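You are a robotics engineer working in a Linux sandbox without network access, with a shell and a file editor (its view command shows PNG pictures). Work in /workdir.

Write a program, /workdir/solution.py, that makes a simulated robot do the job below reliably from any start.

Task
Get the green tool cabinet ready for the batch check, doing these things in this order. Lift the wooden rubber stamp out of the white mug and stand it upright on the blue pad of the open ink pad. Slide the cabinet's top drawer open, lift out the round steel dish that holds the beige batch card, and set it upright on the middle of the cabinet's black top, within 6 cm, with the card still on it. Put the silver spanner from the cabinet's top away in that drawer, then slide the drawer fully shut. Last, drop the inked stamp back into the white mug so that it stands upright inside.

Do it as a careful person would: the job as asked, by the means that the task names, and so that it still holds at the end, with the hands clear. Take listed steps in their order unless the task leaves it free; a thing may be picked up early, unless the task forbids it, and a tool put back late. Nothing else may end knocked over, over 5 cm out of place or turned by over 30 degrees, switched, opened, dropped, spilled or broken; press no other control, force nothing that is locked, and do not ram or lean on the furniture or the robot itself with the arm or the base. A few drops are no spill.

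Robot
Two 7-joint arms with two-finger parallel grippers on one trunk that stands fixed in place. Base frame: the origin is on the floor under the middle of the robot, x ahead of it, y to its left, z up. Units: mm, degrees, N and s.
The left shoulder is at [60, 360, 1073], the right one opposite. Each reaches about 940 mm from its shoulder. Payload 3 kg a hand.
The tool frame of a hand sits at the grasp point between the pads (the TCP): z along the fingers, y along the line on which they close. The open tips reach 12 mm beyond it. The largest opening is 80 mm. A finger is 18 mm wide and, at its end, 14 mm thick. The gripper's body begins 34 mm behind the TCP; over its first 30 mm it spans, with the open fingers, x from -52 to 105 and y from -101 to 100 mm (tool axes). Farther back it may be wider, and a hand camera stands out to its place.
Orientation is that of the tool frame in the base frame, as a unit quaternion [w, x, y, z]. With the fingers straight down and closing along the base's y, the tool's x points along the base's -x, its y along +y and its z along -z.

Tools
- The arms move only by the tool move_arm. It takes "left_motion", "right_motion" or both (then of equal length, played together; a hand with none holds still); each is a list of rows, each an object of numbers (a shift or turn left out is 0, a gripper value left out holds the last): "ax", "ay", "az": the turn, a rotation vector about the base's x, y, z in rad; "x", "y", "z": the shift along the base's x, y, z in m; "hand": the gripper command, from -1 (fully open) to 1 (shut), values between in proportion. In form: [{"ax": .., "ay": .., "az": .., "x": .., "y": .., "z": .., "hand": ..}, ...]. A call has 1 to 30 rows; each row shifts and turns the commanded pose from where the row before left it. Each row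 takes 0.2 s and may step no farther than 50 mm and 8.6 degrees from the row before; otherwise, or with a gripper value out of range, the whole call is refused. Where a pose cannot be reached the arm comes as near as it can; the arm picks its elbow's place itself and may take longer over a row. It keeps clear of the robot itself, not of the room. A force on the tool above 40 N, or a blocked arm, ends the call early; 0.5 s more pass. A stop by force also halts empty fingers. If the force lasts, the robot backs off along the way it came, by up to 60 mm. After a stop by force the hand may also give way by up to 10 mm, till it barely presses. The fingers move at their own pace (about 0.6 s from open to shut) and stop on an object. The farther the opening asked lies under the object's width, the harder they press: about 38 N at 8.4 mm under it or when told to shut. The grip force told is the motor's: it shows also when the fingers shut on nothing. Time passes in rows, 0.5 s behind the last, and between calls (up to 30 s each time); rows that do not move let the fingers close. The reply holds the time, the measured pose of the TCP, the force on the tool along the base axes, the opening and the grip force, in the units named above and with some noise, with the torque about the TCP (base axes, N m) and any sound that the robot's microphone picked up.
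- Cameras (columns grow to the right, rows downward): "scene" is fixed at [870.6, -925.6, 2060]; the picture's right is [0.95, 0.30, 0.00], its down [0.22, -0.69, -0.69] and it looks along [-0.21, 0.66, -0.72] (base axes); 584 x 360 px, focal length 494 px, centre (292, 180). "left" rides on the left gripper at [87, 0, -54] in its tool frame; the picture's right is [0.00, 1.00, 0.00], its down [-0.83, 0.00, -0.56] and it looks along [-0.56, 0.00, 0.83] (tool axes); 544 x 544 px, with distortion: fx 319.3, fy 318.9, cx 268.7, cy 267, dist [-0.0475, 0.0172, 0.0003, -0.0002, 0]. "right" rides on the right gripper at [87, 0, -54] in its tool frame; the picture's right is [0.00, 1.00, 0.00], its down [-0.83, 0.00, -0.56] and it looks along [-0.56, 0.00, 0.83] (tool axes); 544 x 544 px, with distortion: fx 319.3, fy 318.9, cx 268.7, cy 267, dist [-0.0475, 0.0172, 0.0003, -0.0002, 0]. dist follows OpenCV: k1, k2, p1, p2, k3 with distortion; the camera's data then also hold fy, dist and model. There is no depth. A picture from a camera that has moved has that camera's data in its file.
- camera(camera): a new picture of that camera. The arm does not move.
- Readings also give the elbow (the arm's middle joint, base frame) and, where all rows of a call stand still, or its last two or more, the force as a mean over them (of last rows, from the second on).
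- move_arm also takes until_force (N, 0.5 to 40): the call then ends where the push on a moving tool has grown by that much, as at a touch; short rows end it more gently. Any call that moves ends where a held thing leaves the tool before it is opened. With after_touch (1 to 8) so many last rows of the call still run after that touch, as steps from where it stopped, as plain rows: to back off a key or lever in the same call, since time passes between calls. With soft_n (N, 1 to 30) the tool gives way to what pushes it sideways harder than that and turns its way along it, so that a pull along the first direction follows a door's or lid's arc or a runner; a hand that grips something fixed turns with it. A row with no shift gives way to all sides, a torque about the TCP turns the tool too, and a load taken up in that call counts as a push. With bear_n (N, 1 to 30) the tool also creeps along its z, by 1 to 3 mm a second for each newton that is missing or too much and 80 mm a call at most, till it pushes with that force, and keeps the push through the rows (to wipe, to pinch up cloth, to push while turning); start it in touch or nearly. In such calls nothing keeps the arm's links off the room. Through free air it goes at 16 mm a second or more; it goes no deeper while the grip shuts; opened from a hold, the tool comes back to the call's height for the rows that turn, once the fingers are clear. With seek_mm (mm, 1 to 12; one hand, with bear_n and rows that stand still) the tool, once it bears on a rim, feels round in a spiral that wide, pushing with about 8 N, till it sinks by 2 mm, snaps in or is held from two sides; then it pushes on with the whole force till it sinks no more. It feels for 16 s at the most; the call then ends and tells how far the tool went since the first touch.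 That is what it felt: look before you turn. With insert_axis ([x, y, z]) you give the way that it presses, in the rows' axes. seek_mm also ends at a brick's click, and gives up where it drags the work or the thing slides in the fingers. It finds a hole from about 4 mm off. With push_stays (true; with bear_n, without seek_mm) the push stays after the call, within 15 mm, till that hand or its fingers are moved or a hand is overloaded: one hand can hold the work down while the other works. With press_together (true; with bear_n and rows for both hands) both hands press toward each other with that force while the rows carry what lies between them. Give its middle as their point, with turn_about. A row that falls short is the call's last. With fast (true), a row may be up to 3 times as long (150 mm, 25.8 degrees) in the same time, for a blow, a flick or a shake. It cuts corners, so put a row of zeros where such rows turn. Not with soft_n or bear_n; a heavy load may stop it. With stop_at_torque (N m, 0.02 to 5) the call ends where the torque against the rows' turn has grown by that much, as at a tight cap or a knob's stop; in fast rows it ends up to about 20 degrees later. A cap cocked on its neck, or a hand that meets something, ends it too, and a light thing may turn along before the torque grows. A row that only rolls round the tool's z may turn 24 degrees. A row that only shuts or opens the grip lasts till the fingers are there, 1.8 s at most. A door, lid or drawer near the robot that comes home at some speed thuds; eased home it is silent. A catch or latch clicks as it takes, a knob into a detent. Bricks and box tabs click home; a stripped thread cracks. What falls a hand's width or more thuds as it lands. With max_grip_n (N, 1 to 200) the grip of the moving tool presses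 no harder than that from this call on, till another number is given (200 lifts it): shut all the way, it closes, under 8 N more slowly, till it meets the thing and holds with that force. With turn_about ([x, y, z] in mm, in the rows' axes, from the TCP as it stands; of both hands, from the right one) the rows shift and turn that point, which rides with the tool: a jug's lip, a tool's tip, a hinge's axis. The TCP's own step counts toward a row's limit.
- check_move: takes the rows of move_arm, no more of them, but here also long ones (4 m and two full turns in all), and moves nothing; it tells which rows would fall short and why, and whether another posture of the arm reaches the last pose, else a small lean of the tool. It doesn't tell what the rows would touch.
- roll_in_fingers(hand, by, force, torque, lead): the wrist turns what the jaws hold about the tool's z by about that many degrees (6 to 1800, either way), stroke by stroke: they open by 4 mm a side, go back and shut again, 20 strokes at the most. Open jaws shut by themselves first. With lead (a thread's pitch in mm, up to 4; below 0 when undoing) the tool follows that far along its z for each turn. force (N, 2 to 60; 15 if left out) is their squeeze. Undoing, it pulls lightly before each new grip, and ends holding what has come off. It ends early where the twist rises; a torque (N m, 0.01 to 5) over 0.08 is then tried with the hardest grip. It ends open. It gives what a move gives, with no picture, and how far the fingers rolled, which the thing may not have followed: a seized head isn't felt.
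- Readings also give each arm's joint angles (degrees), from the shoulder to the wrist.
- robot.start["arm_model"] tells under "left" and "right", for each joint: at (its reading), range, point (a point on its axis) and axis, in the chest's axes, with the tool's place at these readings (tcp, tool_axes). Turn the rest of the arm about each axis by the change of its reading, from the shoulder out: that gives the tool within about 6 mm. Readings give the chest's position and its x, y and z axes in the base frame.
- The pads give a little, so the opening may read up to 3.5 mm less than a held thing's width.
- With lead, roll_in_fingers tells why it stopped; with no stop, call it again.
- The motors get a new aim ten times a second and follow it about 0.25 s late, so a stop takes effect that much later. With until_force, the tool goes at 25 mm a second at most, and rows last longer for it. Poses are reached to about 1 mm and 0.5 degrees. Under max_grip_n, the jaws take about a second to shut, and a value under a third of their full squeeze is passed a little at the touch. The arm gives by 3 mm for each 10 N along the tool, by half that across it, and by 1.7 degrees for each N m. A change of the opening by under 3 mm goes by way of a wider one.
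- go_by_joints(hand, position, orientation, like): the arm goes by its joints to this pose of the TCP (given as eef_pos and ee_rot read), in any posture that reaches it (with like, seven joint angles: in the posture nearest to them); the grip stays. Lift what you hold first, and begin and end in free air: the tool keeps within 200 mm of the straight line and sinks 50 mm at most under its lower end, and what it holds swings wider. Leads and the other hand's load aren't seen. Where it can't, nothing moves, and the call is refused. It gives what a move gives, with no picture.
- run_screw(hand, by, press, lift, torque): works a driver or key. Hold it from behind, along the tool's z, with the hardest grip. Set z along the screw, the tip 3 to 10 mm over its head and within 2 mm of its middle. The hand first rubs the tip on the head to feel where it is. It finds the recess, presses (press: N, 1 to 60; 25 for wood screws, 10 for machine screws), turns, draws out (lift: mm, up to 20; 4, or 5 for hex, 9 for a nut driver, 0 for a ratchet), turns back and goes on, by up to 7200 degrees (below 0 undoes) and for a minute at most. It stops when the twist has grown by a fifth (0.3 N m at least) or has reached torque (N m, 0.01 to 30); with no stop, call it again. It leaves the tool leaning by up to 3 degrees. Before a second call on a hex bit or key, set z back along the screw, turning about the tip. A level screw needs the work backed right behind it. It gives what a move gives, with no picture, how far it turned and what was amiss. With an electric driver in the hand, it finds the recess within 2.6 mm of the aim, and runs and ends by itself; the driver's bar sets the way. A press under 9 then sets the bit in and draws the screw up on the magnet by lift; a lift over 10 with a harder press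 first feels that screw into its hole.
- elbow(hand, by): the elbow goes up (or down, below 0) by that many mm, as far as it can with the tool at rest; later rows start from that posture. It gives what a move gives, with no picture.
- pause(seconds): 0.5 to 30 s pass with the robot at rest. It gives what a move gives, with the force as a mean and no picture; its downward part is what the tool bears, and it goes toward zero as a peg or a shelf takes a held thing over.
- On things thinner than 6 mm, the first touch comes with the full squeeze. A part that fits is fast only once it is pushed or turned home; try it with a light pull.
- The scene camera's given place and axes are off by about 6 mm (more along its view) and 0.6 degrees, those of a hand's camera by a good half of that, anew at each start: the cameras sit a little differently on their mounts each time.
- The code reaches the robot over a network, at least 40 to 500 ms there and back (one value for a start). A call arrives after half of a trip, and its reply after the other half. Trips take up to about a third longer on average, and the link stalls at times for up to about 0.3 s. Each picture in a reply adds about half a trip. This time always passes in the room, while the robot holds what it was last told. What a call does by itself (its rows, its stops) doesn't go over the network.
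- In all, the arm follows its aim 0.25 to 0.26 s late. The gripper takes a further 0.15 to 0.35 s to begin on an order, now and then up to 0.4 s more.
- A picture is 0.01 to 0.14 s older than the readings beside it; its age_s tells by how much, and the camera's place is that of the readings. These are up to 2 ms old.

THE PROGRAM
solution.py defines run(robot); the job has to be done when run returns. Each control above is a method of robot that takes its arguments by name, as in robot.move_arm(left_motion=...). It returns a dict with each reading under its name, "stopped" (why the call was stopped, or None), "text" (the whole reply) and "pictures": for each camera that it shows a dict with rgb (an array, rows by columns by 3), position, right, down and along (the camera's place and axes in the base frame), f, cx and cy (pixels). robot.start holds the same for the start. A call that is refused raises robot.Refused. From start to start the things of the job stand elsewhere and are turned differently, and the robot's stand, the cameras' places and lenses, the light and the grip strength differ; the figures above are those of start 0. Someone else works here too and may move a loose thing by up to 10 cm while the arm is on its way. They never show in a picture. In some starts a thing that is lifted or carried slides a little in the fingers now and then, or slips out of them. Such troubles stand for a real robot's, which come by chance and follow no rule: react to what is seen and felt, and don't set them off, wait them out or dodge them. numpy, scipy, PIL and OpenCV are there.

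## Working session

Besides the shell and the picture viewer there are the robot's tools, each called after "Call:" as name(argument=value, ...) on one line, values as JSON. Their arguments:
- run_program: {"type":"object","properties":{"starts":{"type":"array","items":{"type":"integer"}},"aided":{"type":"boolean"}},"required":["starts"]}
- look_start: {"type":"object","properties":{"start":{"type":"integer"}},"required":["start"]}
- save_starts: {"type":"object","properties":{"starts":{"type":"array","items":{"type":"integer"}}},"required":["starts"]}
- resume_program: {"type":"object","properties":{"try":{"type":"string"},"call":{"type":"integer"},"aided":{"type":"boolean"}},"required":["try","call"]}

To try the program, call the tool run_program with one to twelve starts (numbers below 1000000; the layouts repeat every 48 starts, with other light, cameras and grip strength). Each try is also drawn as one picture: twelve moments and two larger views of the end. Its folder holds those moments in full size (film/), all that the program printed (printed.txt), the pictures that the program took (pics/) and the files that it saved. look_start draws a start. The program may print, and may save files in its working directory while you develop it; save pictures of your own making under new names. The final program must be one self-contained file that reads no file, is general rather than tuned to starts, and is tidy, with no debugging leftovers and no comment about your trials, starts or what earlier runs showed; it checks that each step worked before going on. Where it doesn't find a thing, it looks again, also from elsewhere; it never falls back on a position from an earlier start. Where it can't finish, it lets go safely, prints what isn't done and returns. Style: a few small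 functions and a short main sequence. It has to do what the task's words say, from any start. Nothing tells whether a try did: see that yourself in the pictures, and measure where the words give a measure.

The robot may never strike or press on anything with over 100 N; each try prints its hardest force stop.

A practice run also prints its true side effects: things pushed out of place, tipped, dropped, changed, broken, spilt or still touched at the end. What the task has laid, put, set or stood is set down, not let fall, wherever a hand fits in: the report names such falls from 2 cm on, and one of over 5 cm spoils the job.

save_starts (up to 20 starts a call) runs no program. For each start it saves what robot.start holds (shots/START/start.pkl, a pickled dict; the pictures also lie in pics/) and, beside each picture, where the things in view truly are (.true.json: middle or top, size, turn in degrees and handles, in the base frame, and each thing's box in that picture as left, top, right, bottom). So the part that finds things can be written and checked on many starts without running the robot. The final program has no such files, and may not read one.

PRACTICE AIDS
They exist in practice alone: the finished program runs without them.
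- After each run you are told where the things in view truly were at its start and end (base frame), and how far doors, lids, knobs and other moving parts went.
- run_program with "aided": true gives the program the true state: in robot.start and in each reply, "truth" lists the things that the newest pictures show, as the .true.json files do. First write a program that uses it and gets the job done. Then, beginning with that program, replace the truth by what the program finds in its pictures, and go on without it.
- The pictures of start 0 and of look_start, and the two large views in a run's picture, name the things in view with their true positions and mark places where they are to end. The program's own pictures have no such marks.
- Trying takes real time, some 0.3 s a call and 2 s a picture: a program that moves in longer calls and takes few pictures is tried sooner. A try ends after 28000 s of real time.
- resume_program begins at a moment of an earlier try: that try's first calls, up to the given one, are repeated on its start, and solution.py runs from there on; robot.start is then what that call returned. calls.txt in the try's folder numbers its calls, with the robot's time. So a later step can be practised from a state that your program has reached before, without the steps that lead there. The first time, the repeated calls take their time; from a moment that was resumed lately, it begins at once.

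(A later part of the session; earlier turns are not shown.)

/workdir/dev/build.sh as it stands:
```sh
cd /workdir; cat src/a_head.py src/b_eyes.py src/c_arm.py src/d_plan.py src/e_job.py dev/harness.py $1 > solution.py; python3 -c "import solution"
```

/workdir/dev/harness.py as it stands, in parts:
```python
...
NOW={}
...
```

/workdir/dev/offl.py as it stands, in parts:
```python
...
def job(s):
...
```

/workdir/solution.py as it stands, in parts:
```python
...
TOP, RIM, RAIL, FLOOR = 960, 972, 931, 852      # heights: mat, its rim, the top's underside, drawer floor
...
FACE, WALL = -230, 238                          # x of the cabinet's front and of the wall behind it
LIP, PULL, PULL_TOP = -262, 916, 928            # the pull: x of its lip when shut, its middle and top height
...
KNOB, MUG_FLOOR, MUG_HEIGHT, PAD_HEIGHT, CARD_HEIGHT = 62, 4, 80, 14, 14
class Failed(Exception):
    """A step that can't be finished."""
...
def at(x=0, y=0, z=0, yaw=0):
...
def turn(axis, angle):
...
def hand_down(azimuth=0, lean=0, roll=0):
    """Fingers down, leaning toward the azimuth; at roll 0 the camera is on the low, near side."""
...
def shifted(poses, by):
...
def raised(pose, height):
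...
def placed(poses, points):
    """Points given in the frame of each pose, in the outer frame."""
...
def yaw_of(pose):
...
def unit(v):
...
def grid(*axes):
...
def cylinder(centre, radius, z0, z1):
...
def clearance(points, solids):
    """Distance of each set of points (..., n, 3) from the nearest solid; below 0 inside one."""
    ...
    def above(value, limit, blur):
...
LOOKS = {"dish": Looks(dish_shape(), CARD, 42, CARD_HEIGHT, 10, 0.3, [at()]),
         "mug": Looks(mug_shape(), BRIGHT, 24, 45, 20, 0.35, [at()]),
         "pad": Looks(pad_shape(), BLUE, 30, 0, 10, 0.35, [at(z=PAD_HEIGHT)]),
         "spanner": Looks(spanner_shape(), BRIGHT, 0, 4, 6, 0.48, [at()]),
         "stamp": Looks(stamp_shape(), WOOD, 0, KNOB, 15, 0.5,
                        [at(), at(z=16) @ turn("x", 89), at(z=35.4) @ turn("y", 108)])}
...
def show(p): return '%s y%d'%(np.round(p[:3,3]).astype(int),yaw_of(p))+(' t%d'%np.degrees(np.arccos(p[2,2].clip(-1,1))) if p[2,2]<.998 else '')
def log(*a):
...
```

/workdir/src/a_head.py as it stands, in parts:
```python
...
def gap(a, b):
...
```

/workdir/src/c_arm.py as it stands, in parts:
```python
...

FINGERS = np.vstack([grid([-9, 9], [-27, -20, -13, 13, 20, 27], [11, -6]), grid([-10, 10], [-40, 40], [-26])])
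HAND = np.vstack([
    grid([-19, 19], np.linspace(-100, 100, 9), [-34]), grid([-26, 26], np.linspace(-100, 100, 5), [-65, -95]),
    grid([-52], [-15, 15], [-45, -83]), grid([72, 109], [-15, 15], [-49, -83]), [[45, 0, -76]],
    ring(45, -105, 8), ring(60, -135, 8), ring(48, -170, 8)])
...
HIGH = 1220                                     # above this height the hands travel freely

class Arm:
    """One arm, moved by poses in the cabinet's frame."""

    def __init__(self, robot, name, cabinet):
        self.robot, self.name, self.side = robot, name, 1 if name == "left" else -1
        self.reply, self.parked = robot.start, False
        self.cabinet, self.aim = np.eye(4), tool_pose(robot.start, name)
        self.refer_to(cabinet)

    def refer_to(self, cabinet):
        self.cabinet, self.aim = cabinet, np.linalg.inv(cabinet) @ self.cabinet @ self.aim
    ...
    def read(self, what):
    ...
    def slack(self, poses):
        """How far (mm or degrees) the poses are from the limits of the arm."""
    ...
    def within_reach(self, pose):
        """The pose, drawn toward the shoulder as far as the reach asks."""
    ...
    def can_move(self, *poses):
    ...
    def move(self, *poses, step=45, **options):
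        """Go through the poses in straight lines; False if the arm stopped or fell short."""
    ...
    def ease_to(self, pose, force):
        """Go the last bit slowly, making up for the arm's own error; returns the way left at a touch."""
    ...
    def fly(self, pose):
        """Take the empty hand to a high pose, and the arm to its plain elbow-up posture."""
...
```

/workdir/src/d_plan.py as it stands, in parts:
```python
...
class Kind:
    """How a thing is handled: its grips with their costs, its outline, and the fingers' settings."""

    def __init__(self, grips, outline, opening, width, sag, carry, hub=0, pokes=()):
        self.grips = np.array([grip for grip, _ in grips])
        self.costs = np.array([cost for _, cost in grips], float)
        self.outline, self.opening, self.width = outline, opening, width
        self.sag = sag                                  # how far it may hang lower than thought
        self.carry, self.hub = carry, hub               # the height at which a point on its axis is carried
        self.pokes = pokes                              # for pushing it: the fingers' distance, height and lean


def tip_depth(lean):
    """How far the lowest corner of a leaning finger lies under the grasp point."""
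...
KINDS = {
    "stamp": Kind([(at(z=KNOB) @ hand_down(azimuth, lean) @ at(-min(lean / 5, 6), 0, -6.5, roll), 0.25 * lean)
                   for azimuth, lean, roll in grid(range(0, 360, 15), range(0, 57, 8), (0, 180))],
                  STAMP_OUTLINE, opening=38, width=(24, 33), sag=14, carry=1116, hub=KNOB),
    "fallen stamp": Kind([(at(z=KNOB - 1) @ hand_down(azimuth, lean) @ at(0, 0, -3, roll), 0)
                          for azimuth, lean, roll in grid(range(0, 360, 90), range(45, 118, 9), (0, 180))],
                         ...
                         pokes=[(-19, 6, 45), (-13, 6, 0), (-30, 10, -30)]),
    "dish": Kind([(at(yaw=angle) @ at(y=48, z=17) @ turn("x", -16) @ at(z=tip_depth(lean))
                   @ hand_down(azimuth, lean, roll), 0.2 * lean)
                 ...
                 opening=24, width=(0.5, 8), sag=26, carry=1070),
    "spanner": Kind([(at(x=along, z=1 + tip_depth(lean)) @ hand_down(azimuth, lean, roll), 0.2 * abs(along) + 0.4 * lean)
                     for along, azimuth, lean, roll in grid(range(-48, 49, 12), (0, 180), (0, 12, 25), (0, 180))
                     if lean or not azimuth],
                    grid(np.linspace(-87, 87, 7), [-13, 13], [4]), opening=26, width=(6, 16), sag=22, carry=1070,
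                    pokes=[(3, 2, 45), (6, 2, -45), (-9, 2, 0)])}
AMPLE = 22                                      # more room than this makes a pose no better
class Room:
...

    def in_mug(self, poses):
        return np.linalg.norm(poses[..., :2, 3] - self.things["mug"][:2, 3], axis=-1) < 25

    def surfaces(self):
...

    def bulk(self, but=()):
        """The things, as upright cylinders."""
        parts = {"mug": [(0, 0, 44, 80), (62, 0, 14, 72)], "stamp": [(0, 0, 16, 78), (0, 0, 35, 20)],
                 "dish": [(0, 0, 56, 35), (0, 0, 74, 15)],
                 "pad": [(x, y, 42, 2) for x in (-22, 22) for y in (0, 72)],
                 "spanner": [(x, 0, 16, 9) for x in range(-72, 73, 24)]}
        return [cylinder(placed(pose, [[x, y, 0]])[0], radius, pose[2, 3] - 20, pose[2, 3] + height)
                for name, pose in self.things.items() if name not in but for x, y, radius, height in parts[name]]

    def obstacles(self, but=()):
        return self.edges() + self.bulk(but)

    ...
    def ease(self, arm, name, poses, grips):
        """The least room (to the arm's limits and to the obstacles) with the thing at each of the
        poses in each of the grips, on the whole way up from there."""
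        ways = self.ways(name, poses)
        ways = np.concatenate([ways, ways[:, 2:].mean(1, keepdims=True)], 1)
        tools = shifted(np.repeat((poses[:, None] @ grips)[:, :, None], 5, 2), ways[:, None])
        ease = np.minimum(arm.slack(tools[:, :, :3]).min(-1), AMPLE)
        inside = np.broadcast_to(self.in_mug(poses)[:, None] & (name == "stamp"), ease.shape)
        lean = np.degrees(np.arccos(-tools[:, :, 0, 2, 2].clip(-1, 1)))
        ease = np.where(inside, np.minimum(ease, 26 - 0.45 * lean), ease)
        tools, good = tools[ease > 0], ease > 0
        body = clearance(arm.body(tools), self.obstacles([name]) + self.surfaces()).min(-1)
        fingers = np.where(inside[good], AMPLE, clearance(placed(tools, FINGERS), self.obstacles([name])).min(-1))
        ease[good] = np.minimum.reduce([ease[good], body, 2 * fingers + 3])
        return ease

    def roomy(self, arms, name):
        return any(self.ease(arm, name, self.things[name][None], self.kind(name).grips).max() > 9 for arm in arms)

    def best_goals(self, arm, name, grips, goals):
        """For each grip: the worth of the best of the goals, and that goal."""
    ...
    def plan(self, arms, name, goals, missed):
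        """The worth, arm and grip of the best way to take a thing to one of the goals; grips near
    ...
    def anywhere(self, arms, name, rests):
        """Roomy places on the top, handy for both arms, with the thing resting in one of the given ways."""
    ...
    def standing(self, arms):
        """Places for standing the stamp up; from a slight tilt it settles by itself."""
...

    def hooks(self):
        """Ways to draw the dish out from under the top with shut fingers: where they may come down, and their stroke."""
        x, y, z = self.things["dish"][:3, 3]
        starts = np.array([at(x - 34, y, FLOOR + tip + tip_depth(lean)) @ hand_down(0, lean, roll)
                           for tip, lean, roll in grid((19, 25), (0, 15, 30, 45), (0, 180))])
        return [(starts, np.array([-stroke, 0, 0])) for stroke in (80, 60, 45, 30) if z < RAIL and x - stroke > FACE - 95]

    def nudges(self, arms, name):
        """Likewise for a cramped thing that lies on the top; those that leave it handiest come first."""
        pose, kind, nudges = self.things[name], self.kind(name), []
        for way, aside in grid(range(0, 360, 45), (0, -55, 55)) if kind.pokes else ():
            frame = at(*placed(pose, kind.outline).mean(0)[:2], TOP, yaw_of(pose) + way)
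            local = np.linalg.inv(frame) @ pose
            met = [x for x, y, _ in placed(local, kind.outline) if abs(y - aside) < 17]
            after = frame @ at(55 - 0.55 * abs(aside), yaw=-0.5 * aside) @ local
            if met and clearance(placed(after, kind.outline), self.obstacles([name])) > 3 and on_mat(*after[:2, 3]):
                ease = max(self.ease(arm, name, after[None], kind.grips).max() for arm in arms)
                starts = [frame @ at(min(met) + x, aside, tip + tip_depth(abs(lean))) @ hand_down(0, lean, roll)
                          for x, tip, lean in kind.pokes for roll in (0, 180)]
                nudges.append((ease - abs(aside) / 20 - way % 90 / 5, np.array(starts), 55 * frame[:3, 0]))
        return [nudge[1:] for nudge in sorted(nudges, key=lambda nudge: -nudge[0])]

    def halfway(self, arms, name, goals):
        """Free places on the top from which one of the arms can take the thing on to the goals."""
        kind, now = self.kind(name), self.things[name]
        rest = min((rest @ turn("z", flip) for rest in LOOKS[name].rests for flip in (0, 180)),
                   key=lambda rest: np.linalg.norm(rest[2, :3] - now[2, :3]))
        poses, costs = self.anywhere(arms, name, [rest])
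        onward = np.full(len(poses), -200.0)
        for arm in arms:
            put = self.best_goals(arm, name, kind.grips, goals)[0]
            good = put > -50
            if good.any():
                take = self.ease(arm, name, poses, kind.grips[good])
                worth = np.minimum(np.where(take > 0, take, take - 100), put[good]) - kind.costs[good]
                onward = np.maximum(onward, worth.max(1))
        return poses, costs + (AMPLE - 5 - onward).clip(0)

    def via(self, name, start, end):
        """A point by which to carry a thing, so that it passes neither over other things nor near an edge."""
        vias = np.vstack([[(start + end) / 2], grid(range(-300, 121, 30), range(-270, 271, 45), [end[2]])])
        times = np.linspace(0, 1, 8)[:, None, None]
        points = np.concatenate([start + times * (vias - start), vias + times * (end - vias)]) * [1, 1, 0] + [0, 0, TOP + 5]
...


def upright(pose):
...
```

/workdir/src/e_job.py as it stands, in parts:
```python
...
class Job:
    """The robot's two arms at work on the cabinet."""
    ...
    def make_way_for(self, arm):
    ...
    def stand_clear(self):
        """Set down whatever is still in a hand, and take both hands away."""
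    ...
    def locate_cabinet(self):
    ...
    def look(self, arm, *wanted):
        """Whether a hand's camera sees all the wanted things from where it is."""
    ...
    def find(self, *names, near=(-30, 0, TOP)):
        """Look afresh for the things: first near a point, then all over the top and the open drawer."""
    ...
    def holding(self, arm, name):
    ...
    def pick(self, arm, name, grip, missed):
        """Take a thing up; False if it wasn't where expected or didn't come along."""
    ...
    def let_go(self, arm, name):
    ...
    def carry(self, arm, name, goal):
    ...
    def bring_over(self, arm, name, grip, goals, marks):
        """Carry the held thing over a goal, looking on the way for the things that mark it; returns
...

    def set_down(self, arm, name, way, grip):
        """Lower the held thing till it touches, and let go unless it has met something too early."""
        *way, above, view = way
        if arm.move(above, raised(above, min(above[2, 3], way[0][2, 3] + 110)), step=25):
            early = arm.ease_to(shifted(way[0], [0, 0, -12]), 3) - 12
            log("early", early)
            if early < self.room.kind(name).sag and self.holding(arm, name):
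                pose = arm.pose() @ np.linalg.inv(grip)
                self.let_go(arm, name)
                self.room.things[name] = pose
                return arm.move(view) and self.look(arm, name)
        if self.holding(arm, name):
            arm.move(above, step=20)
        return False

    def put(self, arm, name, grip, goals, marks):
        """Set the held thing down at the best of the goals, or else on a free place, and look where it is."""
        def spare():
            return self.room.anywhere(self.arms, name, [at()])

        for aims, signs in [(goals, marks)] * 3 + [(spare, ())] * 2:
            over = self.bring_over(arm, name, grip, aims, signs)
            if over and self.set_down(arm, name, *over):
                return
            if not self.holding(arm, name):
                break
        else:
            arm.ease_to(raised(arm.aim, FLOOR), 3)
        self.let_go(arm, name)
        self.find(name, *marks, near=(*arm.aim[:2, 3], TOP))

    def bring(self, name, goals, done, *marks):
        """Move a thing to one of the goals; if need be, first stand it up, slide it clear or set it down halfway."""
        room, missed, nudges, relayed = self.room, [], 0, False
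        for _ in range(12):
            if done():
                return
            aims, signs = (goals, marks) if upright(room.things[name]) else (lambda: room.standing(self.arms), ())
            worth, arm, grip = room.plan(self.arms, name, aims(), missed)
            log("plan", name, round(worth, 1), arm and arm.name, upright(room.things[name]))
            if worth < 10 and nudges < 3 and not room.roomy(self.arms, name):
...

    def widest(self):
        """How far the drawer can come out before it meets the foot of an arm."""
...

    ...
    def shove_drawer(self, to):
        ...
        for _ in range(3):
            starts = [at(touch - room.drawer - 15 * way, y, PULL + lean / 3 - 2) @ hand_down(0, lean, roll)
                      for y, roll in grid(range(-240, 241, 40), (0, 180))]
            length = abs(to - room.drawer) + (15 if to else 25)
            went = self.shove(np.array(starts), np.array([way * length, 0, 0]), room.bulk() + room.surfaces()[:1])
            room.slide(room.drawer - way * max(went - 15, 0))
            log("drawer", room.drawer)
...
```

```bash
cd /workdir
python3 - <<'E'
p='src/c_arm.py'; s=open(p).read()
a=s.index('FINGERS = '); b=s.index('HAND = ')
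s=s[:a]+s[b:]
s=s.replace('''

class Arm:''','''

def fingers(opening):
    """Points on the outside of the two fingers."""
    profile = (0, 11), (7, 11), (14.5, 11), (0, 2), (14.5, 2), (0, -6), (14.5, -6), (0, -16), (20, -16), (0, -26), (26, -26)
    return np.array([[x, side * (opening / 2 + y), z] for x, side, (y, z) in product((-9, 9), (-1, 1), profile)])


class Arm:''')
open(p,'w').write(s)

p='src/d_plan.py'; s=open(p).read()
s=s.replace("sag, carry, hub=0, pokes=()):","sag, carry, hub=0):")
s=s.replace("        self.pokes = pokes                              # for pushing it: the fingers' distance, height and lean\n","")
a=s.index('    "fallen stamp": Kind('); b=s.index('    "dish": Kind(')
s=s[:a]+'''    "fallen stamp": Kind([(at(z=KNOB - 1) @ hand_down(azimuth + side, lean) @ at(0, 0, -5, roll + skew), (abs(side) + abs(skew)) / 4)
                          for azimuth, side, lean, roll, skew
                          in grid(range(0, 360, 90), (0, -13, 13), range(45, 136, 15), (0, 180), (0, -27, 27))],
                         STAMP_OUTLINE, opening=39, width=(24, 34), sag=14, carry=1116, hub=KNOB),
'''+s[b:]
s=s.replace("z=1 + tip_depth(lean)) @ hand_down(azimuth, lean, roll), 0.2 * abs(along)","z=2 + tip_depth(lean)) @ hand_down(azimuth, lean, roll), 0.2 * abs(along)")
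s=s.replace('''sag=22, carry=1070,
                    pokes=[(3, 2, 45), (6, 2, -45), (-9, 2, 0)])}''','''sag=22, carry=1070)}
# What the things take up: upright cylinders, each by the middle of its top (before the thing's radius is added) and its radius.
BULK = {"mug": [(0, 0, 80, 44), (62, 0, 72, 14)], "dish": [(0, 0, 35, 56), (0, 0, 15, 74)],
        "stamp": [(x, 0, 10, 16) for x in (-18, 0, 18)] + [(0, 0, 30, 8), (0, 0, 45, 11), (0, 0, KNOB, 16)],
        "pad": [(x, y, 2, 42) for x in (-22, 22) for y in (0, 72)],
        "spanner": [(x, 0, 7, 8.5) for x in range(-54, 55, 12)] + [(-76, 0, 9, 12), (73, 0, 9, 16)]}
POKES = np.array([at(z=2 + tip_depth(lean)) @ hand_down(azimuth, lean, roll)
                  for azimuth, lean, roll in grid(range(0, 360, 30), (0, 25, 45), (0, 180)) if lean or not roll])''')
s=s.replace("# What the things take up: upright cylinders, each by the middle of its top (before the thing's radius is added) and its radius.","# What the things take up: upright cylinders by the middle of their top and their radius; for the stamp, balls.")
a=s.index('    def bulk(self'); b=s.index('    def obstacles(')
s=s[:a]+'''    def bulk(self, but=()):
        """The things, as upright cylinders."""
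        tops = [(placed(pose, [point])[0] + [0, 0, radius * (name == "stamp")], radius)
                for name, pose in self.things.items() if name not in but for *point, radius in BULK[name]]
        return [cylinder(top, radius, (FLOOR if top[2] < RAIL else TOP) - 20, top[2]) for top, radius in tops]

'''+s[b:]
a=s.index('        ease = np.minimum(arm.slack(tools[:, :, :3])'); b=s.index('    def roomy(')
s=s[:a]+'''        inside = np.broadcast_to(self.in_mug(poses)[:, None] & (name == "stamp"), tools.shape[:2])
        lean = np.degrees(np.arccos(-tools[:, :, 0, 2, 2].clip(-1, 1)))
        ease = np.minimum(arm.slack(tools[:, :, :3]).min(-1), np.where(inside, 26 - 0.45 * lean, 2 * (70 - lean))).clip(None, AMPLE)
        tools, good = tools[ease > 0], ease > 0
        body = clearance(arm.body(tools), self.obstacles([name]) + self.surfaces()).min(-1)
        tips = placed(tools[:, :3], fingers(self.kind(name).opening))
        room = np.where(inside[good], AMPLE, clearance(tips, self.obstacles([name])).min(-1))
        ease[good] = np.minimum.reduce([ease[good], body, 2 * room + 3, 12 * clearance(tips[:, 0], self.surfaces()) + 8])
        return ease

'''+s[b:]
a=s.index('    def hooks(self):'); b=s.index('    def via(')
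s=s[:a]+'''    def hooks(self):
        """Ways to draw the dish out from under the top with shut fingers: their first poses, costs, and the stroke."""
        x, y, z = self.things["dish"][:3, 3]
        starts = np.array([at(x - 34, y, FLOOR + tip + tip_depth(lean)) @ hand_down(0, lean, roll)
                           for tip, lean, roll in grid((19, 25), (0, 15, 30, 45), (0, 180))])
        return [(starts, 0, np.array([-stroke, 0, 0])) for stroke in (80, 60, 45, 30) if z < RAIL and x - stroke > FACE - 95]

    def nudges(self, arms, name):
        """Likewise for pushing the spanner or the fallen stamp; those that leave it handiest come first."""
        pose, kind, others, nudges = self.things[name], self.kind(name), self.obstacles([name]), []
        points, surface = np.array(BULK[name])[:, :3], FLOOR if pose[2, 3] < RAIL else TOP
        for way, aside in grid(range(0, 360, 30), (0, -0.6, 0.6)):
            frame = at(*placed(pose, points).mean(0)[:2], surface, yaw_of(pose) + way)
            x, y, _ = placed(np.linalg.inv(frame) @ pose, points).T
            after = frame @ at(55 - 50 * abs(aside), yaw=-45 * aside) @ np.linalg.inv(frame) @ pose
            line = aside * (abs(y).max() + 14)
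            if clearance(placed(after, points), others) < 14 or (abs(aside) and abs(line) < 20):
                continue
            starts = np.array([frame @ at(x[abs(y - line).argsort()[:2]].min() - back, line) @ POKES for back in range(7, 56, 3)])
            tips = placed(starts, fingers(0))
            room = np.minimum.reduce([clearance(tips, self.obstacles())]
                                     + [clearance(tips + on * frame[:3, 0], others) for on in (25, 50)])
            back = (room.clip(None, 4) - 0.1 * np.arange(len(room))[:, None]).argmax(0), np.arange(len(POKES))
            ease = max(self.ease(arm, name, after[None], kind.grips).max() for arm in arms)
            if room[back].max() > -1:
                costs = 4 * (4 - room[back]).clip(0) + 100 * (room[back] < -1) + back[0]
                nudges.append((ease - 4 * abs(aside) - way % 90 / 10, starts[back], costs, 62 * frame[:3, 0]))
        return [nudge[1:] for nudge in sorted(nudges, key=lambda nudge: -nudge[0])]

    def halfway(self, arms, name, goals):
        """Free places on the top from which one of the arms can take the thing on to the goals."""
        kind, now = self.kind(name), self.things[name]
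        rest = min((rest @ turn("z", flip) for rest in LOOKS[name].rests for flip in (0, 180)),
                   key=lambda rest: np.linalg.norm(rest[2, :3] - now[2, :3]))
        poses, costs = self.anywhere(arms, name, [rest])
        onward = np.full(len(poses), -200.0)
        for arm in arms:
            take = self.ease(arm, name, poses, kind.grips)
            good = take.max(0) > 0
            if good.any():
                put = self.best_goals(arm, name, kind.grips[good], goals)[0]
                worth = np.minimum(np.where(take > 0, take, take - 100)[:, good], put) - kind.costs[good]
                onward = np.maximum(onward, worth.max(1))
        return poses, costs + (AMPLE - 5 - onward).clip(0)

'''+s[b:]
open(p,'w').write(s)

p='src/e_job.py'; s=open(p).read()
a=s.index('    def set_down('); b=s.index('    def widest(')
s=s[:a]+'''    def set_down(self, arm, name, way, grip):
        """Lower the held thing till it touches; unless it has met something too early, let go and look at it."""
        *way, above, view = way
        if arm.move(above, raised(above, min(above[2, 3], way[0][2, 3] + 110)), step=25):
            early = arm.ease_to(shifted(way[0], [0, 0, -12]), 3) - 12
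            log("early", early)
            if early < self.room.kind(name).sag and self.holding(arm, name):
                pose = arm.pose() @ np.linalg.inv(grip)
                self.let_go(arm, name)
                self.room.things[name] = pose
                if not (arm.move(view) and self.look(arm, name)):
                    self.find(name, near=pose[:3, 3])
                return True
        if self.holding(arm, name):
            arm.move(above, step=20)
        return False

    def put(self, arm, name, grip, goals, marks):
        """Set the held thing down at the best of the goals, or else on a free place; False if it fell."""
        def spare():
            return self.room.anywhere(self.arms, name, [self.room.rest(name)])

        for aims, signs in [(goals, marks)] * 3 + [(spare, ())] * 2:
            over = self.bring_over(arm, name, grip, aims, signs)
            if over and self.set_down(arm, name, *over):
                return True
            if not self.holding(arm, name):
                break
        else:
            arm.ease_to(raised(arm.aim, FLOOR), 3)
        self.let_go(arm, name)
        self.find(name, *marks, near=(*arm.aim[:2, 3], TOP))
        return False

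    def loosen(self, name):
        """Slide a thing that the fingers can't get round to where they can; False if there is no way."""
        room = self.room
        if room.roomy(self.arms, name) or room.kind(name) is KINDS["stamp"]:
            return False
        for nudge in room.hooks() if name == "dish" else room.nudges(self.arms, name):
            if self.shove(*nudge, room.obstacles([name])):
                self.find(name, near=room.things[name][:3, 3])
                return True
        return False

    def bring(self, name, goals, done, *marks):
        """Set a thing down at one of the goals, even if it has fallen there; if need be, first stand it up,
        slide it clear or set it down halfway."""
        room, missed, nudges, laid, halfway = self.room, [], 0, True, False
        for _ in range(20):
            if laid and done():
                return
            aims, signs = (goals, marks) if upright(room.things[name]) else (lambda: room.standing(self.arms), ())
            worth, arm, grip = room.plan(self.arms, name, aims(), missed)
            log("plan", name, round(worth, 1), arm and arm.name, upright(room.things[name]))
            if worth < 10 and nudges < 5 and self.loosen(name):
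                nudges += 1
                continue
            stops = room.halfway(self.arms, name, aims()) if arm and worth < (-50 if halfway and laid else 8) else None
            detour = stops and room.plan(self.arms, name, stops, missed)
            halfway = bool(detour) and detour[0] > worth + 6
            if halfway:
                log("plan relay", name, round(detour[0], 1), detour[1] and detour[1].name)
                (worth, arm, grip), aims, signs = detour, lambda: stops, ()
            if worth < -70:
                break
            laid = self.pick(arm, name, grip, missed) and self.put(arm, name, grip, aims, signs)
        if not done():
            raise Failed(f"I can't get the {name} to its place")

    def shove(self, starts, costs, by, solids):
        """Set the shut fingers down at the easiest of the poses and slide them; returns how far they went."""
        tools, plans = np.array([shifted(starts, t * by) for t in (0, 0.5, 1)]), []
        for arm, other in (self.arms, self.arms[::-1]):
            free = np.minimum(clearance(arm.body(tools), solids + self.room.surfaces() + [cylinder(other.shoulder, 170, 0, 1500)]),
                              clearance(placed(tools, HAND), [cylinder(arm.shoulder, 130, 0, 1500)]))
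            ease = np.minimum(arm.slack(tools), 3 * free).min(0).clip(None, 60)
            plans += [(room - cost, arm, start) for room, cost, start in np.broadcast(ease, costs, range(len(starts)))
                      if room > 0 and cost < 100]
        way, length = unit(by), np.linalg.norm(by)
        for worth, arm, index in sorted(plans, key=lambda plan: -plan[0])[:4]:
            start = starts[index]
            log("shove", worth, arm.name, start[:3, 3], start[:3, 2], by)
            self.make_way_for(arm)
            if not arm.fly(raised(start, HIGH)):
                continue
            arm.grip(0)
            if arm.move(shifted(start, [0, 0, 30]), step=25) and arm.ease_to(start, 4) < 6:
                _ = (arm.move(shifted(start, min(24, length / 2) * way), step=3)
                     and arm.move(shifted(start, max(length - 25, length / 2) * way), step=12)
                     and arm.move(shifted(start, by), step=2, until_force=12))
                went = (arm.pose() - start)[:3, 3] @ way
                arm.move(shifted(arm.aim, -8 * way), shifted(arm.aim, -8 * way + [0, 0, 130]), step=25)
                return went
            arm.move(shifted(start, [0, 0, 130]))
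        return 0

'''+s[b:]
s=s.replace('''            starts = [at(touch - room.drawer - 15 * way, y, PULL + lean / 3 - 2) @ hand_down(0, lean, roll)
                      for y, roll in grid(range(-240, 241, 40), (0, 180))]
            length = abs(to - room.drawer) + (15 if to else 25)
            went = self.shove(np.array(starts), np.array([way * length, 0, 0]), room.bulk() + room.surfaces()[:1])
''','''            starts = np.array([at(touch - room.drawer - 15 * way, y, PULL + lean / 3 - 2) @ hand_down(0, lean, roll)
                               for y, roll in grid(range(-240, 241, 40), (0, 180))])
            length = abs(to - room.drawer) + (15 if to else 25)
            went = self.shove(starts, abs(starts[:, 1, 3]) / 20, np.array([way * length, 0, 0]), room.bulk())
''')
open(p,'w').write(s)
p='src/d_plan.py'; s=open(p).read()
s=s.replace('''        kind, now = self.kind(name), self.things[name]
        rest = min((rest @ turn("z", flip) for rest in LOOKS[name].rests for flip in (0, 180)),
                   key=lambda rest: np.linalg.norm(rest[2, :3] - now[2, :3]))
        poses, costs = self.anywhere(arms, name, [rest])
''','''        kind, (poses, costs) = self.kind(name), self.anywhere(arms, name, [self.rest(name)])
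''')
s=s.replace('''    def in_mug(self, poses):''','''    def rest(self, name):
        """The way in which a thing rests now."""
        return min((rest @ turn("z", flip) for rest in LOOKS[name].rests for flip in (0, 180)),
                   key=lambda rest: np.linalg.norm(rest[2, :3] - self.things[name][2, :3]))

    def in_mug(self, poses):''')
open(p,'w').write(s)
E
sh dev/build.sh; cat > /tmp/tn.py <<'E'
import sys,time; sys.path.insert(0,'/workdir/dev')
from offl import *
from solution import *
import solution
class Stop(Exception): pass
def lg(*a):
    if a[0]=='shove': print('   ',*a); raise Stop
solution.log=lg
for s in (37,18,25,8,12,29,41,40):
  j=job(s); room=j.room; T=room.things; name='spanner'
  if s<40 : T['stamp']=T['pad'].copy(); room.drawer=j.widest(); T['dish']=at(0,0,960,0)
  if s==29: T['dish']=at(-221,-68,852,0); name='dish'
  if s==41: T['stamp']=at(155,111,960,139-180)@LOOKS['stamp'].rests[2]; name='stamp'
  if s==40: T['dish']=at(0,0,960,0); T['stamp']=at(113,160,960,0)@LOOKS['stamp'].rests[1]; name='stamp'
  print(s,show(T[name]),room.roomy(j.arms,name)); t=time.time()
  if name=='stamp':
    g=room.standing(j.arms); p=room.plan(j.arms,name,g,[]); print('  direct',p[0],time.time()-t); st=room.halfway(j.arms,name,g);  p=room.plan(j.arms,name,st,[]); print('  relay',p[0],p[1] and show(T[name]@p[2]),time.time()-t)
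  t=time.time()
  for k,n in enumerate(room.hooks() if name=='dish' else room.nudges(j.arms,name)):
    try: j.shove(*n,room.obstacles([name]))
    except Stop: print('   nudge',k,time.time()-t); break
import resource; print(resource.getrusage(0).ru_maxrss/1e3)
E
python3 /tmp/tn.py
```

```text
37 [-104  -99  960] y-177 False
    shove 36.29202651977539 right [-156.1 -129.8  975.8] [ 0.4 -0.2 -0.9] [-3.2 61.9  0. ]
   nudge 1 0.504457950592041
18 [-201  -30  960] y89 False
    shove 44.1926155090332 left [-208.7  -16.9  975.8] [ 0.4 -0.  -0.9] [ 31.  -53.7   0. ]
   nudge 0 0.3408517837524414
25 [-202  -70  960] y-83 False
    shove 41.05548095703125 left [-230.4  -19.   975.8] [ 0.4  0.1 -0.9] [61.5  7.6  0. ]
   nudge 0 0.2823939323425293
8 [-193  -39  960] y87 False
    shove 51.30861791794911 left [-203.   -38.7  975.8] [ 0.4 -0.  -0.9] [61.9 -3.2  0. ]
   nudge 0 0.41070103645324707
12 [-195  -42  960] y-82 True
    shove 46.428466796875 left [-209.5   10.6  975.8] [ 0.4  0.1 -0.9] [61.4  8.6  0. ]
   nudge 0 0.3545114994049072
29 [-221  -68  852] y0 False
    shove 4.8131103515625 right [-255.  -68.  885.] [ 0.5  0.  -0.9] [-60   0   0]
   nudge 1 0.008521318435668945
41 [155 111 995] y139 t108 False
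  direct -211.0139773788941 0.015679597854614258
  relay -3.16614990234375 [197  74 981] y168 t153 1.261664628982544
40 [113 160 976] y0 t89 False
  direct -160.55700203278758 0.015811443328857422
  relay -5.5938476562499995 [112  99 982] y63 t166 2.6959097385406494
296.14
```

```bash
cd /workdir && python3 - <<'E'
p='src/c_arm.py'; s=open(p).read()
s=s.replace("product((-9, 9), (-1, 1), profile)","product((-9, 0, 9), (-1, 1), profile)")
s=s.replace("profile = (0, 11), (7, 11), (14.5, 11), (0, 2), (14.5, 2), (0, -6), (14.5, -6), (0, -16), (20, -16), (0, -26), (26, -26)","profile = (0, 11), (7, 11), (14.5, 11), (0, 2), (14.5, 2), (0, -6), (14.5, -6), (20, -16), (0, -26), (26, -26)")
open(p,'w').write(s)
p='src/d_plan.py'; s=open(p).read()
s=s.replace("grid(range(0, 360, 30), (0, 25, 45), (0, 180)) if lean","grid(range(0, 360, 30), (0, 45), (0, 180)) if lean")
s=s.replace("for on in (25, 50)])","for on in (15, 30, 45)])")
s=s.replace("range(7, 56, 3)","range(6, 56, 2)").replace("+ back[0]\n","+ back[0] / 2\n")
s=s.replace("                nudges.append((","                log('nudge', way, aside, ease, costs.min())\n                nudges.append((")
open(p,'w').write(s)
E
sh dev/build.sh; sed -i "s/    if a\[0\]=='shove'/    if a[0]=='nudge' and s in (18,25,41): print('      ',*a)\n    if a[0]=='shove'/" /tmp/tn.py; python3 /tmp/tn.py
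```

```text
37 [-104  -99  960] y-177 False
    shove 27.144561767578125 right [-156.3 -125.8  976.1] [ 0.4 -0.6 -0.7] [-3.2 61.9  0. ]
   nudge 1 0.6082570552825928
18 [-201  -30  960] y89 False
       nudge 0.0 0.0 0.0 9.5
       nudge 60.0 0.0 0.262786865234375 7.5
       nudge 90.0 0.0 0.0 8.5
       nudge 120.0 0.0 0.262786865234375 7.5
       nudge 210.0 0.0 22.0 12.044189453125
       nudge 240.0 0.0 22.0 11.044189453125
       nudge 270.0 0.0 16.34572410583496 12.044189453125
       nudge 300.0 0.0 18.340728759765625 11.044189453125
       nudge 330.0 0.0 22.0 12.044189453125
    shove 30.769800186157227 left [-212.7  -10.   976.1] [ 0.7 -0.  -0.7] [ 31.  -53.7   0. ]
   nudge 0 0.4124796390533447
25 [-202  -70  960] y-83 False
       nudge 30.0 0.0 22.0 18.822986602783203
       nudge 90.0 0.0 17.485021591186523 14.33258056640625
       nudge 120.0 0.0 22.0 12.591739654541016
       nudge 150.0 0.0 22.0 12.044189453125
       nudge 270.0 0.0 11.50738525390625 9.0
    shove 24.89556121826172 left [-213.5  -54.6  976.1] [ 0.7  0.1 -0.7] [ 37.3 -49.5  -0. ]
   nudge 0 0.3441200256347656
8 [-193  -39  960] y87 False
    shove 38.0601806640625 right [-211.   -38.3  973. ] [ 0. -0. -1.] [61.9 -3.2  0. ]
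   nudge 0 0.500380277633667
12 [-195  -42  960] y-82 True
    shove -8.636180877685547 left [-212.4   10.2  976.1] [ 0.7  0.1 -0.7] [61.4  8.6  0. ]
   nudge 0 0.4340841770172119
29 [-221  -68  852] y0 False
    shove 4.8131103515625 right [-255.  -68.  885.] [ 0.5  0.  -0.9] [-60   0   0]
   nudge 1 0.008095264434814453
41 [155 111 995] y139 t108 False
  direct -211.0139773788941 0.01475834846496582
  relay -3.16614990234375 [197  74 981] y168 t153 1.306166648864746
       nudge 90.0 0.0 22.0 6.0
       nudge 90.0 -0.6 10.61431884765625 28.902481079101562
       nudge 120.0 0.0 14.668701171875 5.5
       nudge 120.0 0.6 -0.2722072122912209 9.718420028686523
       nudge 270.0 0.6 -0.13760924339209168 28.56890869140625
40 [113 160 976] y0 t89 False
  direct -160.55700203278758 0.014948129653930664
  relay -5.5938476562499995 [112  99 982] y63 t166 2.746894121170044
294.5
```

```bash
cd /workdir && python3 - <<'E'
p='src/d_plan.py'; s=open(p).read()
s=s.replace("                log('nudge', way, aside, ease, costs.min())\n","")
s=s.replace("nudges.append((ease - 4 * abs(aside) - way % 90 / 10, starts[back], costs, 62 * frame[:3, 0]))","worth = min(ease, 15) - 4 * abs(aside) - 8 * (way % 90 > 0) - costs.min() / 3\n                nudges.append((worth, starts[back], costs, 62 * frame[:3, 0]))")
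open(p,'w').write(s)
E
cat > dev/drops.py <<'E'

# ---- dev: let the stamp fall at awkward places and recover it
def _run(robot):
    job=Job(robot); room=job.room; job.locate_cabinet(); job.find("mug","stamp","pad","spanner")
    rng=np.random.default_rng(int(abs(robot.start['left_eef_pos'][0])*10)+SEED)
    for what in SPOTS:
        T=room.things; a=rng.uniform(0,360)
        p={'wall':at(rng.uniform(130,160),rng.uniform(-120,120),TOP),'mug':T['mug']@at(yaw=a)@at(rng.uniform(70,90)),'mugrim':T['mug']@at(yaw=a)@at(35),
           'pad':T['pad']@at(yaw=a)@at(40),'front':at(-150,rng.uniform(-200,250),TOP),'spanner':T['spanner'],'side':at(rng.uniform(-100,50),265,TOP)}[what]
        goals=np.array([at(p[0,3],p[1,3],TOP+90,yaw) for yaw in rng.uniform(0,360,6)]),np.zeros(6)
        for _ in range(4):
            worth,arm,grip=room.plan(job.arms,'stamp',room.anywhere(job.arms,'stamp',[at()]),[])
            w2=room.plan(job.arms,'stamp',goals,[])
            if w2[0]>-20: worth,arm,grip=w2
            if job.pick(arm,'stamp',grip,[]): break
        pose=room.best_goals(arm,'stamp',grip[None],goals)[1][0]
        job.carry(arm,'stamp',arm.within_reach(pose@grip))
        if what not in ('mugrim',):
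            tilt=turn('z',rng.uniform(0,360)); tilt=tilt@turn('x',28)@tilt.T; t=arm.aim.copy(); t[:3,:3]=tilt[:3,:3]@t[:3,:3]
            if arm.can_move(t) and clearance(arm.body(t),room.obstacles(['stamp'])+room.surfaces())>5: arm.move(t)
        arm.grip(50); log('plan DROP',what,show(p))
        try:
            job.find('stamp',near=p[:3,3]); log('plan LIES',show(room.things['stamp']),'true',NOW['truth'].get('stamp') and show(np.linalg.inv(job.eyes.cabinet)@NOW['truth']['stamp'][0]))
            spots=room.anywhere(job.arms,'stamp',[at()])
            job.bring('stamp',lambda:spots,lambda:upright(room.things['stamp']) and min(gap(room.things['stamp'],q) for q in spots[0])<30)
            print(what,'recovered')
        except Failed as e: print(what,'FAILED',e); break
    job.stand_clear()
SEED=0; SPOTS=['pad','mug','wall','front','spanner','mugrim']
E
sh dev/build.sh dev/drops.py
```

```text
(no output)
```

Call:
run_program(starts=[2,6,41], aided=true)

```text
start 2: the program ran to its end; ended at 708 s after 356 calls; force stops 0; side effects: none; picture: runs/016_start2/film.png
truly, at the start (base frame, mm): rubber stamp middle [761.0, -200.0, 1003.0], turned 0.0 degrees; ink pad top [918.0, 220.0, 974.0], turned 60.0 degrees; top tool cabinet drawer middle [769.0, 0.0, 872.0], slid to 0.0 (shut 0.0, open 375.0); tool cabinet top top [868.0, 0.0, 960.0], turned -90.0 degrees; spanner middle [711.0, 13.0, 964.0], turned 127.0 degrees; enamel mug middle [776.0, -200.0, 1000.0], turned 0.0 degrees
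truly, at the end (base frame, mm): rubber stamp middle [799.0, -194.0, 1079.0], turned -66.0 degrees; ink pad top [918.0, 219.0, 974.0], turned 60.0 degrees; top tool cabinet drawer middle [769.0, 0.0, 872.0], slid to 0.0 (shut 0.0, open 375.0); tool cabinet top top [868.0, 0.0, 960.0], turned -90.0 degrees; spanner middle [710.0, 15.0, 964.0], turned 127.0 degrees; enamel mug middle [777.0, -200.0, 1000.0], turned 0.0 degrees; rubber mallet middle [420.0, -778.0, 929.0], turned 85.0 degrees
truly, parts that move: top tool cabinet drawer slides from 0 (shut) to 375 (open) mm: 0 at the start, 0 to 0 on the way, 0 at the end; second tool cabinet drawer slides from 0 (shut) to 375 (open) mm: 0 at the start, 0 to 0 on the way, 0 at the end; third tool cabinet drawer slides from 0 (shut) to 375 (open) mm: 0 at the start, 0 to 0 on the way, 0 at the end; fourth tool cabinet drawer slides from 0 (shut) to 375 (open) mm: 0 at the start, 0 to 0 on the way, 0 at the end
pad recovered
mug recovered
wall recovered
front recovered
spanner recovered
mugrim FAILED I can't get the stamp to its place

start 6: the program ran to its end; ended at 626 s after 303 calls; force stops 0; side effects: stamp on the floor; picture: runs/016_start6/film.png
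truly, at the start (base frame, mm): rubber stamp middle [800.0, -250.0, 1003.0], turned 0.0 degrees; ink pad top [726.0, 115.0, 974.0], turned -111.0 degrees; top tool cabinet drawer middle [719.0, -50.0, 872.0], slid to 0.0 (shut 0.0, open 375.0); tool cabinet top top [818.0, -50.0, 960.0], turned -90.0 degrees; spanner middle [642.0, -77.0, 964.0], turned -110.0 degrees; enamel mug middle [815.0, -250.0, 1000.0], turned 0.0 degrees; ink pad middle [760.0, 102.0, 968.0], turned -111.0 degrees
truly, at the end (base frame, mm): ink pad top [727.0, 115.0, 974.0], turned -111.0 degrees; top tool cabinet drawer middle [719.0, -50.0, 872.0], slid to -0.0 (shut 0.0, open 375.0); tool cabinet top top [818.0, -50.0, 960.0], turned -90.0 degrees; spanner middle [642.0, -77.0, 964.0], turned -110.0 degrees; enamel mug middle [810.0, -253.0, 1000.0], turned -1.0 degrees
truly, parts that move: top tool cabinet drawer slides from 0 (shut) to 375 (open) mm: 0 at the start, 0 to 0 on the way, -0 at the end; second tool cabinet drawer slides from 0 (shut) to 375 (open) mm: 0 at the start, 0 to 0 on the way, 0 at the end; third tool cabinet drawer slides from 0 (shut) to 375 (open) mm: 0 at the start, 0 to 0 on the way, 0 at the end; fourth tool cabinet drawer slides from 0 (shut) to 375 (open) mm: 0 at the start, 0 to 0 on the way, 0 at the end
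pad recovered
mug FAILED I can't find the stamp

start 41: the program ran to its end; ended at 812 s after 410 calls; force stops 1, the hardest at 40 N; side effects: none; picture: runs/016_start41/film.png
truly, at the start (base frame, mm): rubber stamp middle [718.0, 293.0, 1003.0], turned 45.0 degrees; ink pad top [621.0, 671.0, 974.0], turned 69.0 degrees; top tool cabinet drawer middle [579.0, 438.0, 872.0], slid to 0.0 (shut 0.0, open 375.0); tool cabinet top top [649.0, 508.0, 960.0], turned -45.0 degrees; spanner middle [575.0, 394.0, 964.0], turned 128.0 degrees; enamel mug middle [728.0, 304.0, 1000.0], turned 45.0 degrees
truly, at the end (base frame, mm): rubber stamp middle [452.0, 413.0, 982.0], turned 109.0 degrees; ink pad top [621.0, 671.0, 974.0], turned 69.0 degrees; top tool cabinet drawer middle [579.0, 438.0, 872.0], slid to 0.0 (shut 0.0, open 375.0); tool cabinet top top [649.0, 508.0, 960.0], turned -45.0 degrees; spanner middle [575.0, 394.0, 964.0], turned 130.0 degrees; enamel mug middle [728.0, 304.0, 1000.0], turned 45.0 degrees; ink pad middle [588.0, 684.0, 968.0], turned 69.0 degrees
truly, parts that move: top tool cabinet drawer slides from 0 (shut) to 375 (open) mm: 0 at the start, 0 to 0 on the way, 0 at the end; second tool cabinet drawer slides from 0 (shut) to 375 (open) mm: 0 at the start, 0 to 0 on the way, 0 at the end; third tool cabinet drawer slides from 0 (shut) to 375 (open) mm: 0 at the start, 0 to 0 on the way, 0 at the end; fourth tool cabinet drawer slides from 0 (shut) to 375 (open) mm: 0 at the start, 0 to 0 on the way, 0 at the end
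pad recovered
mug recovered
wall recovered
front recovered
spanner FAILED I can't get the stamp to its place
```

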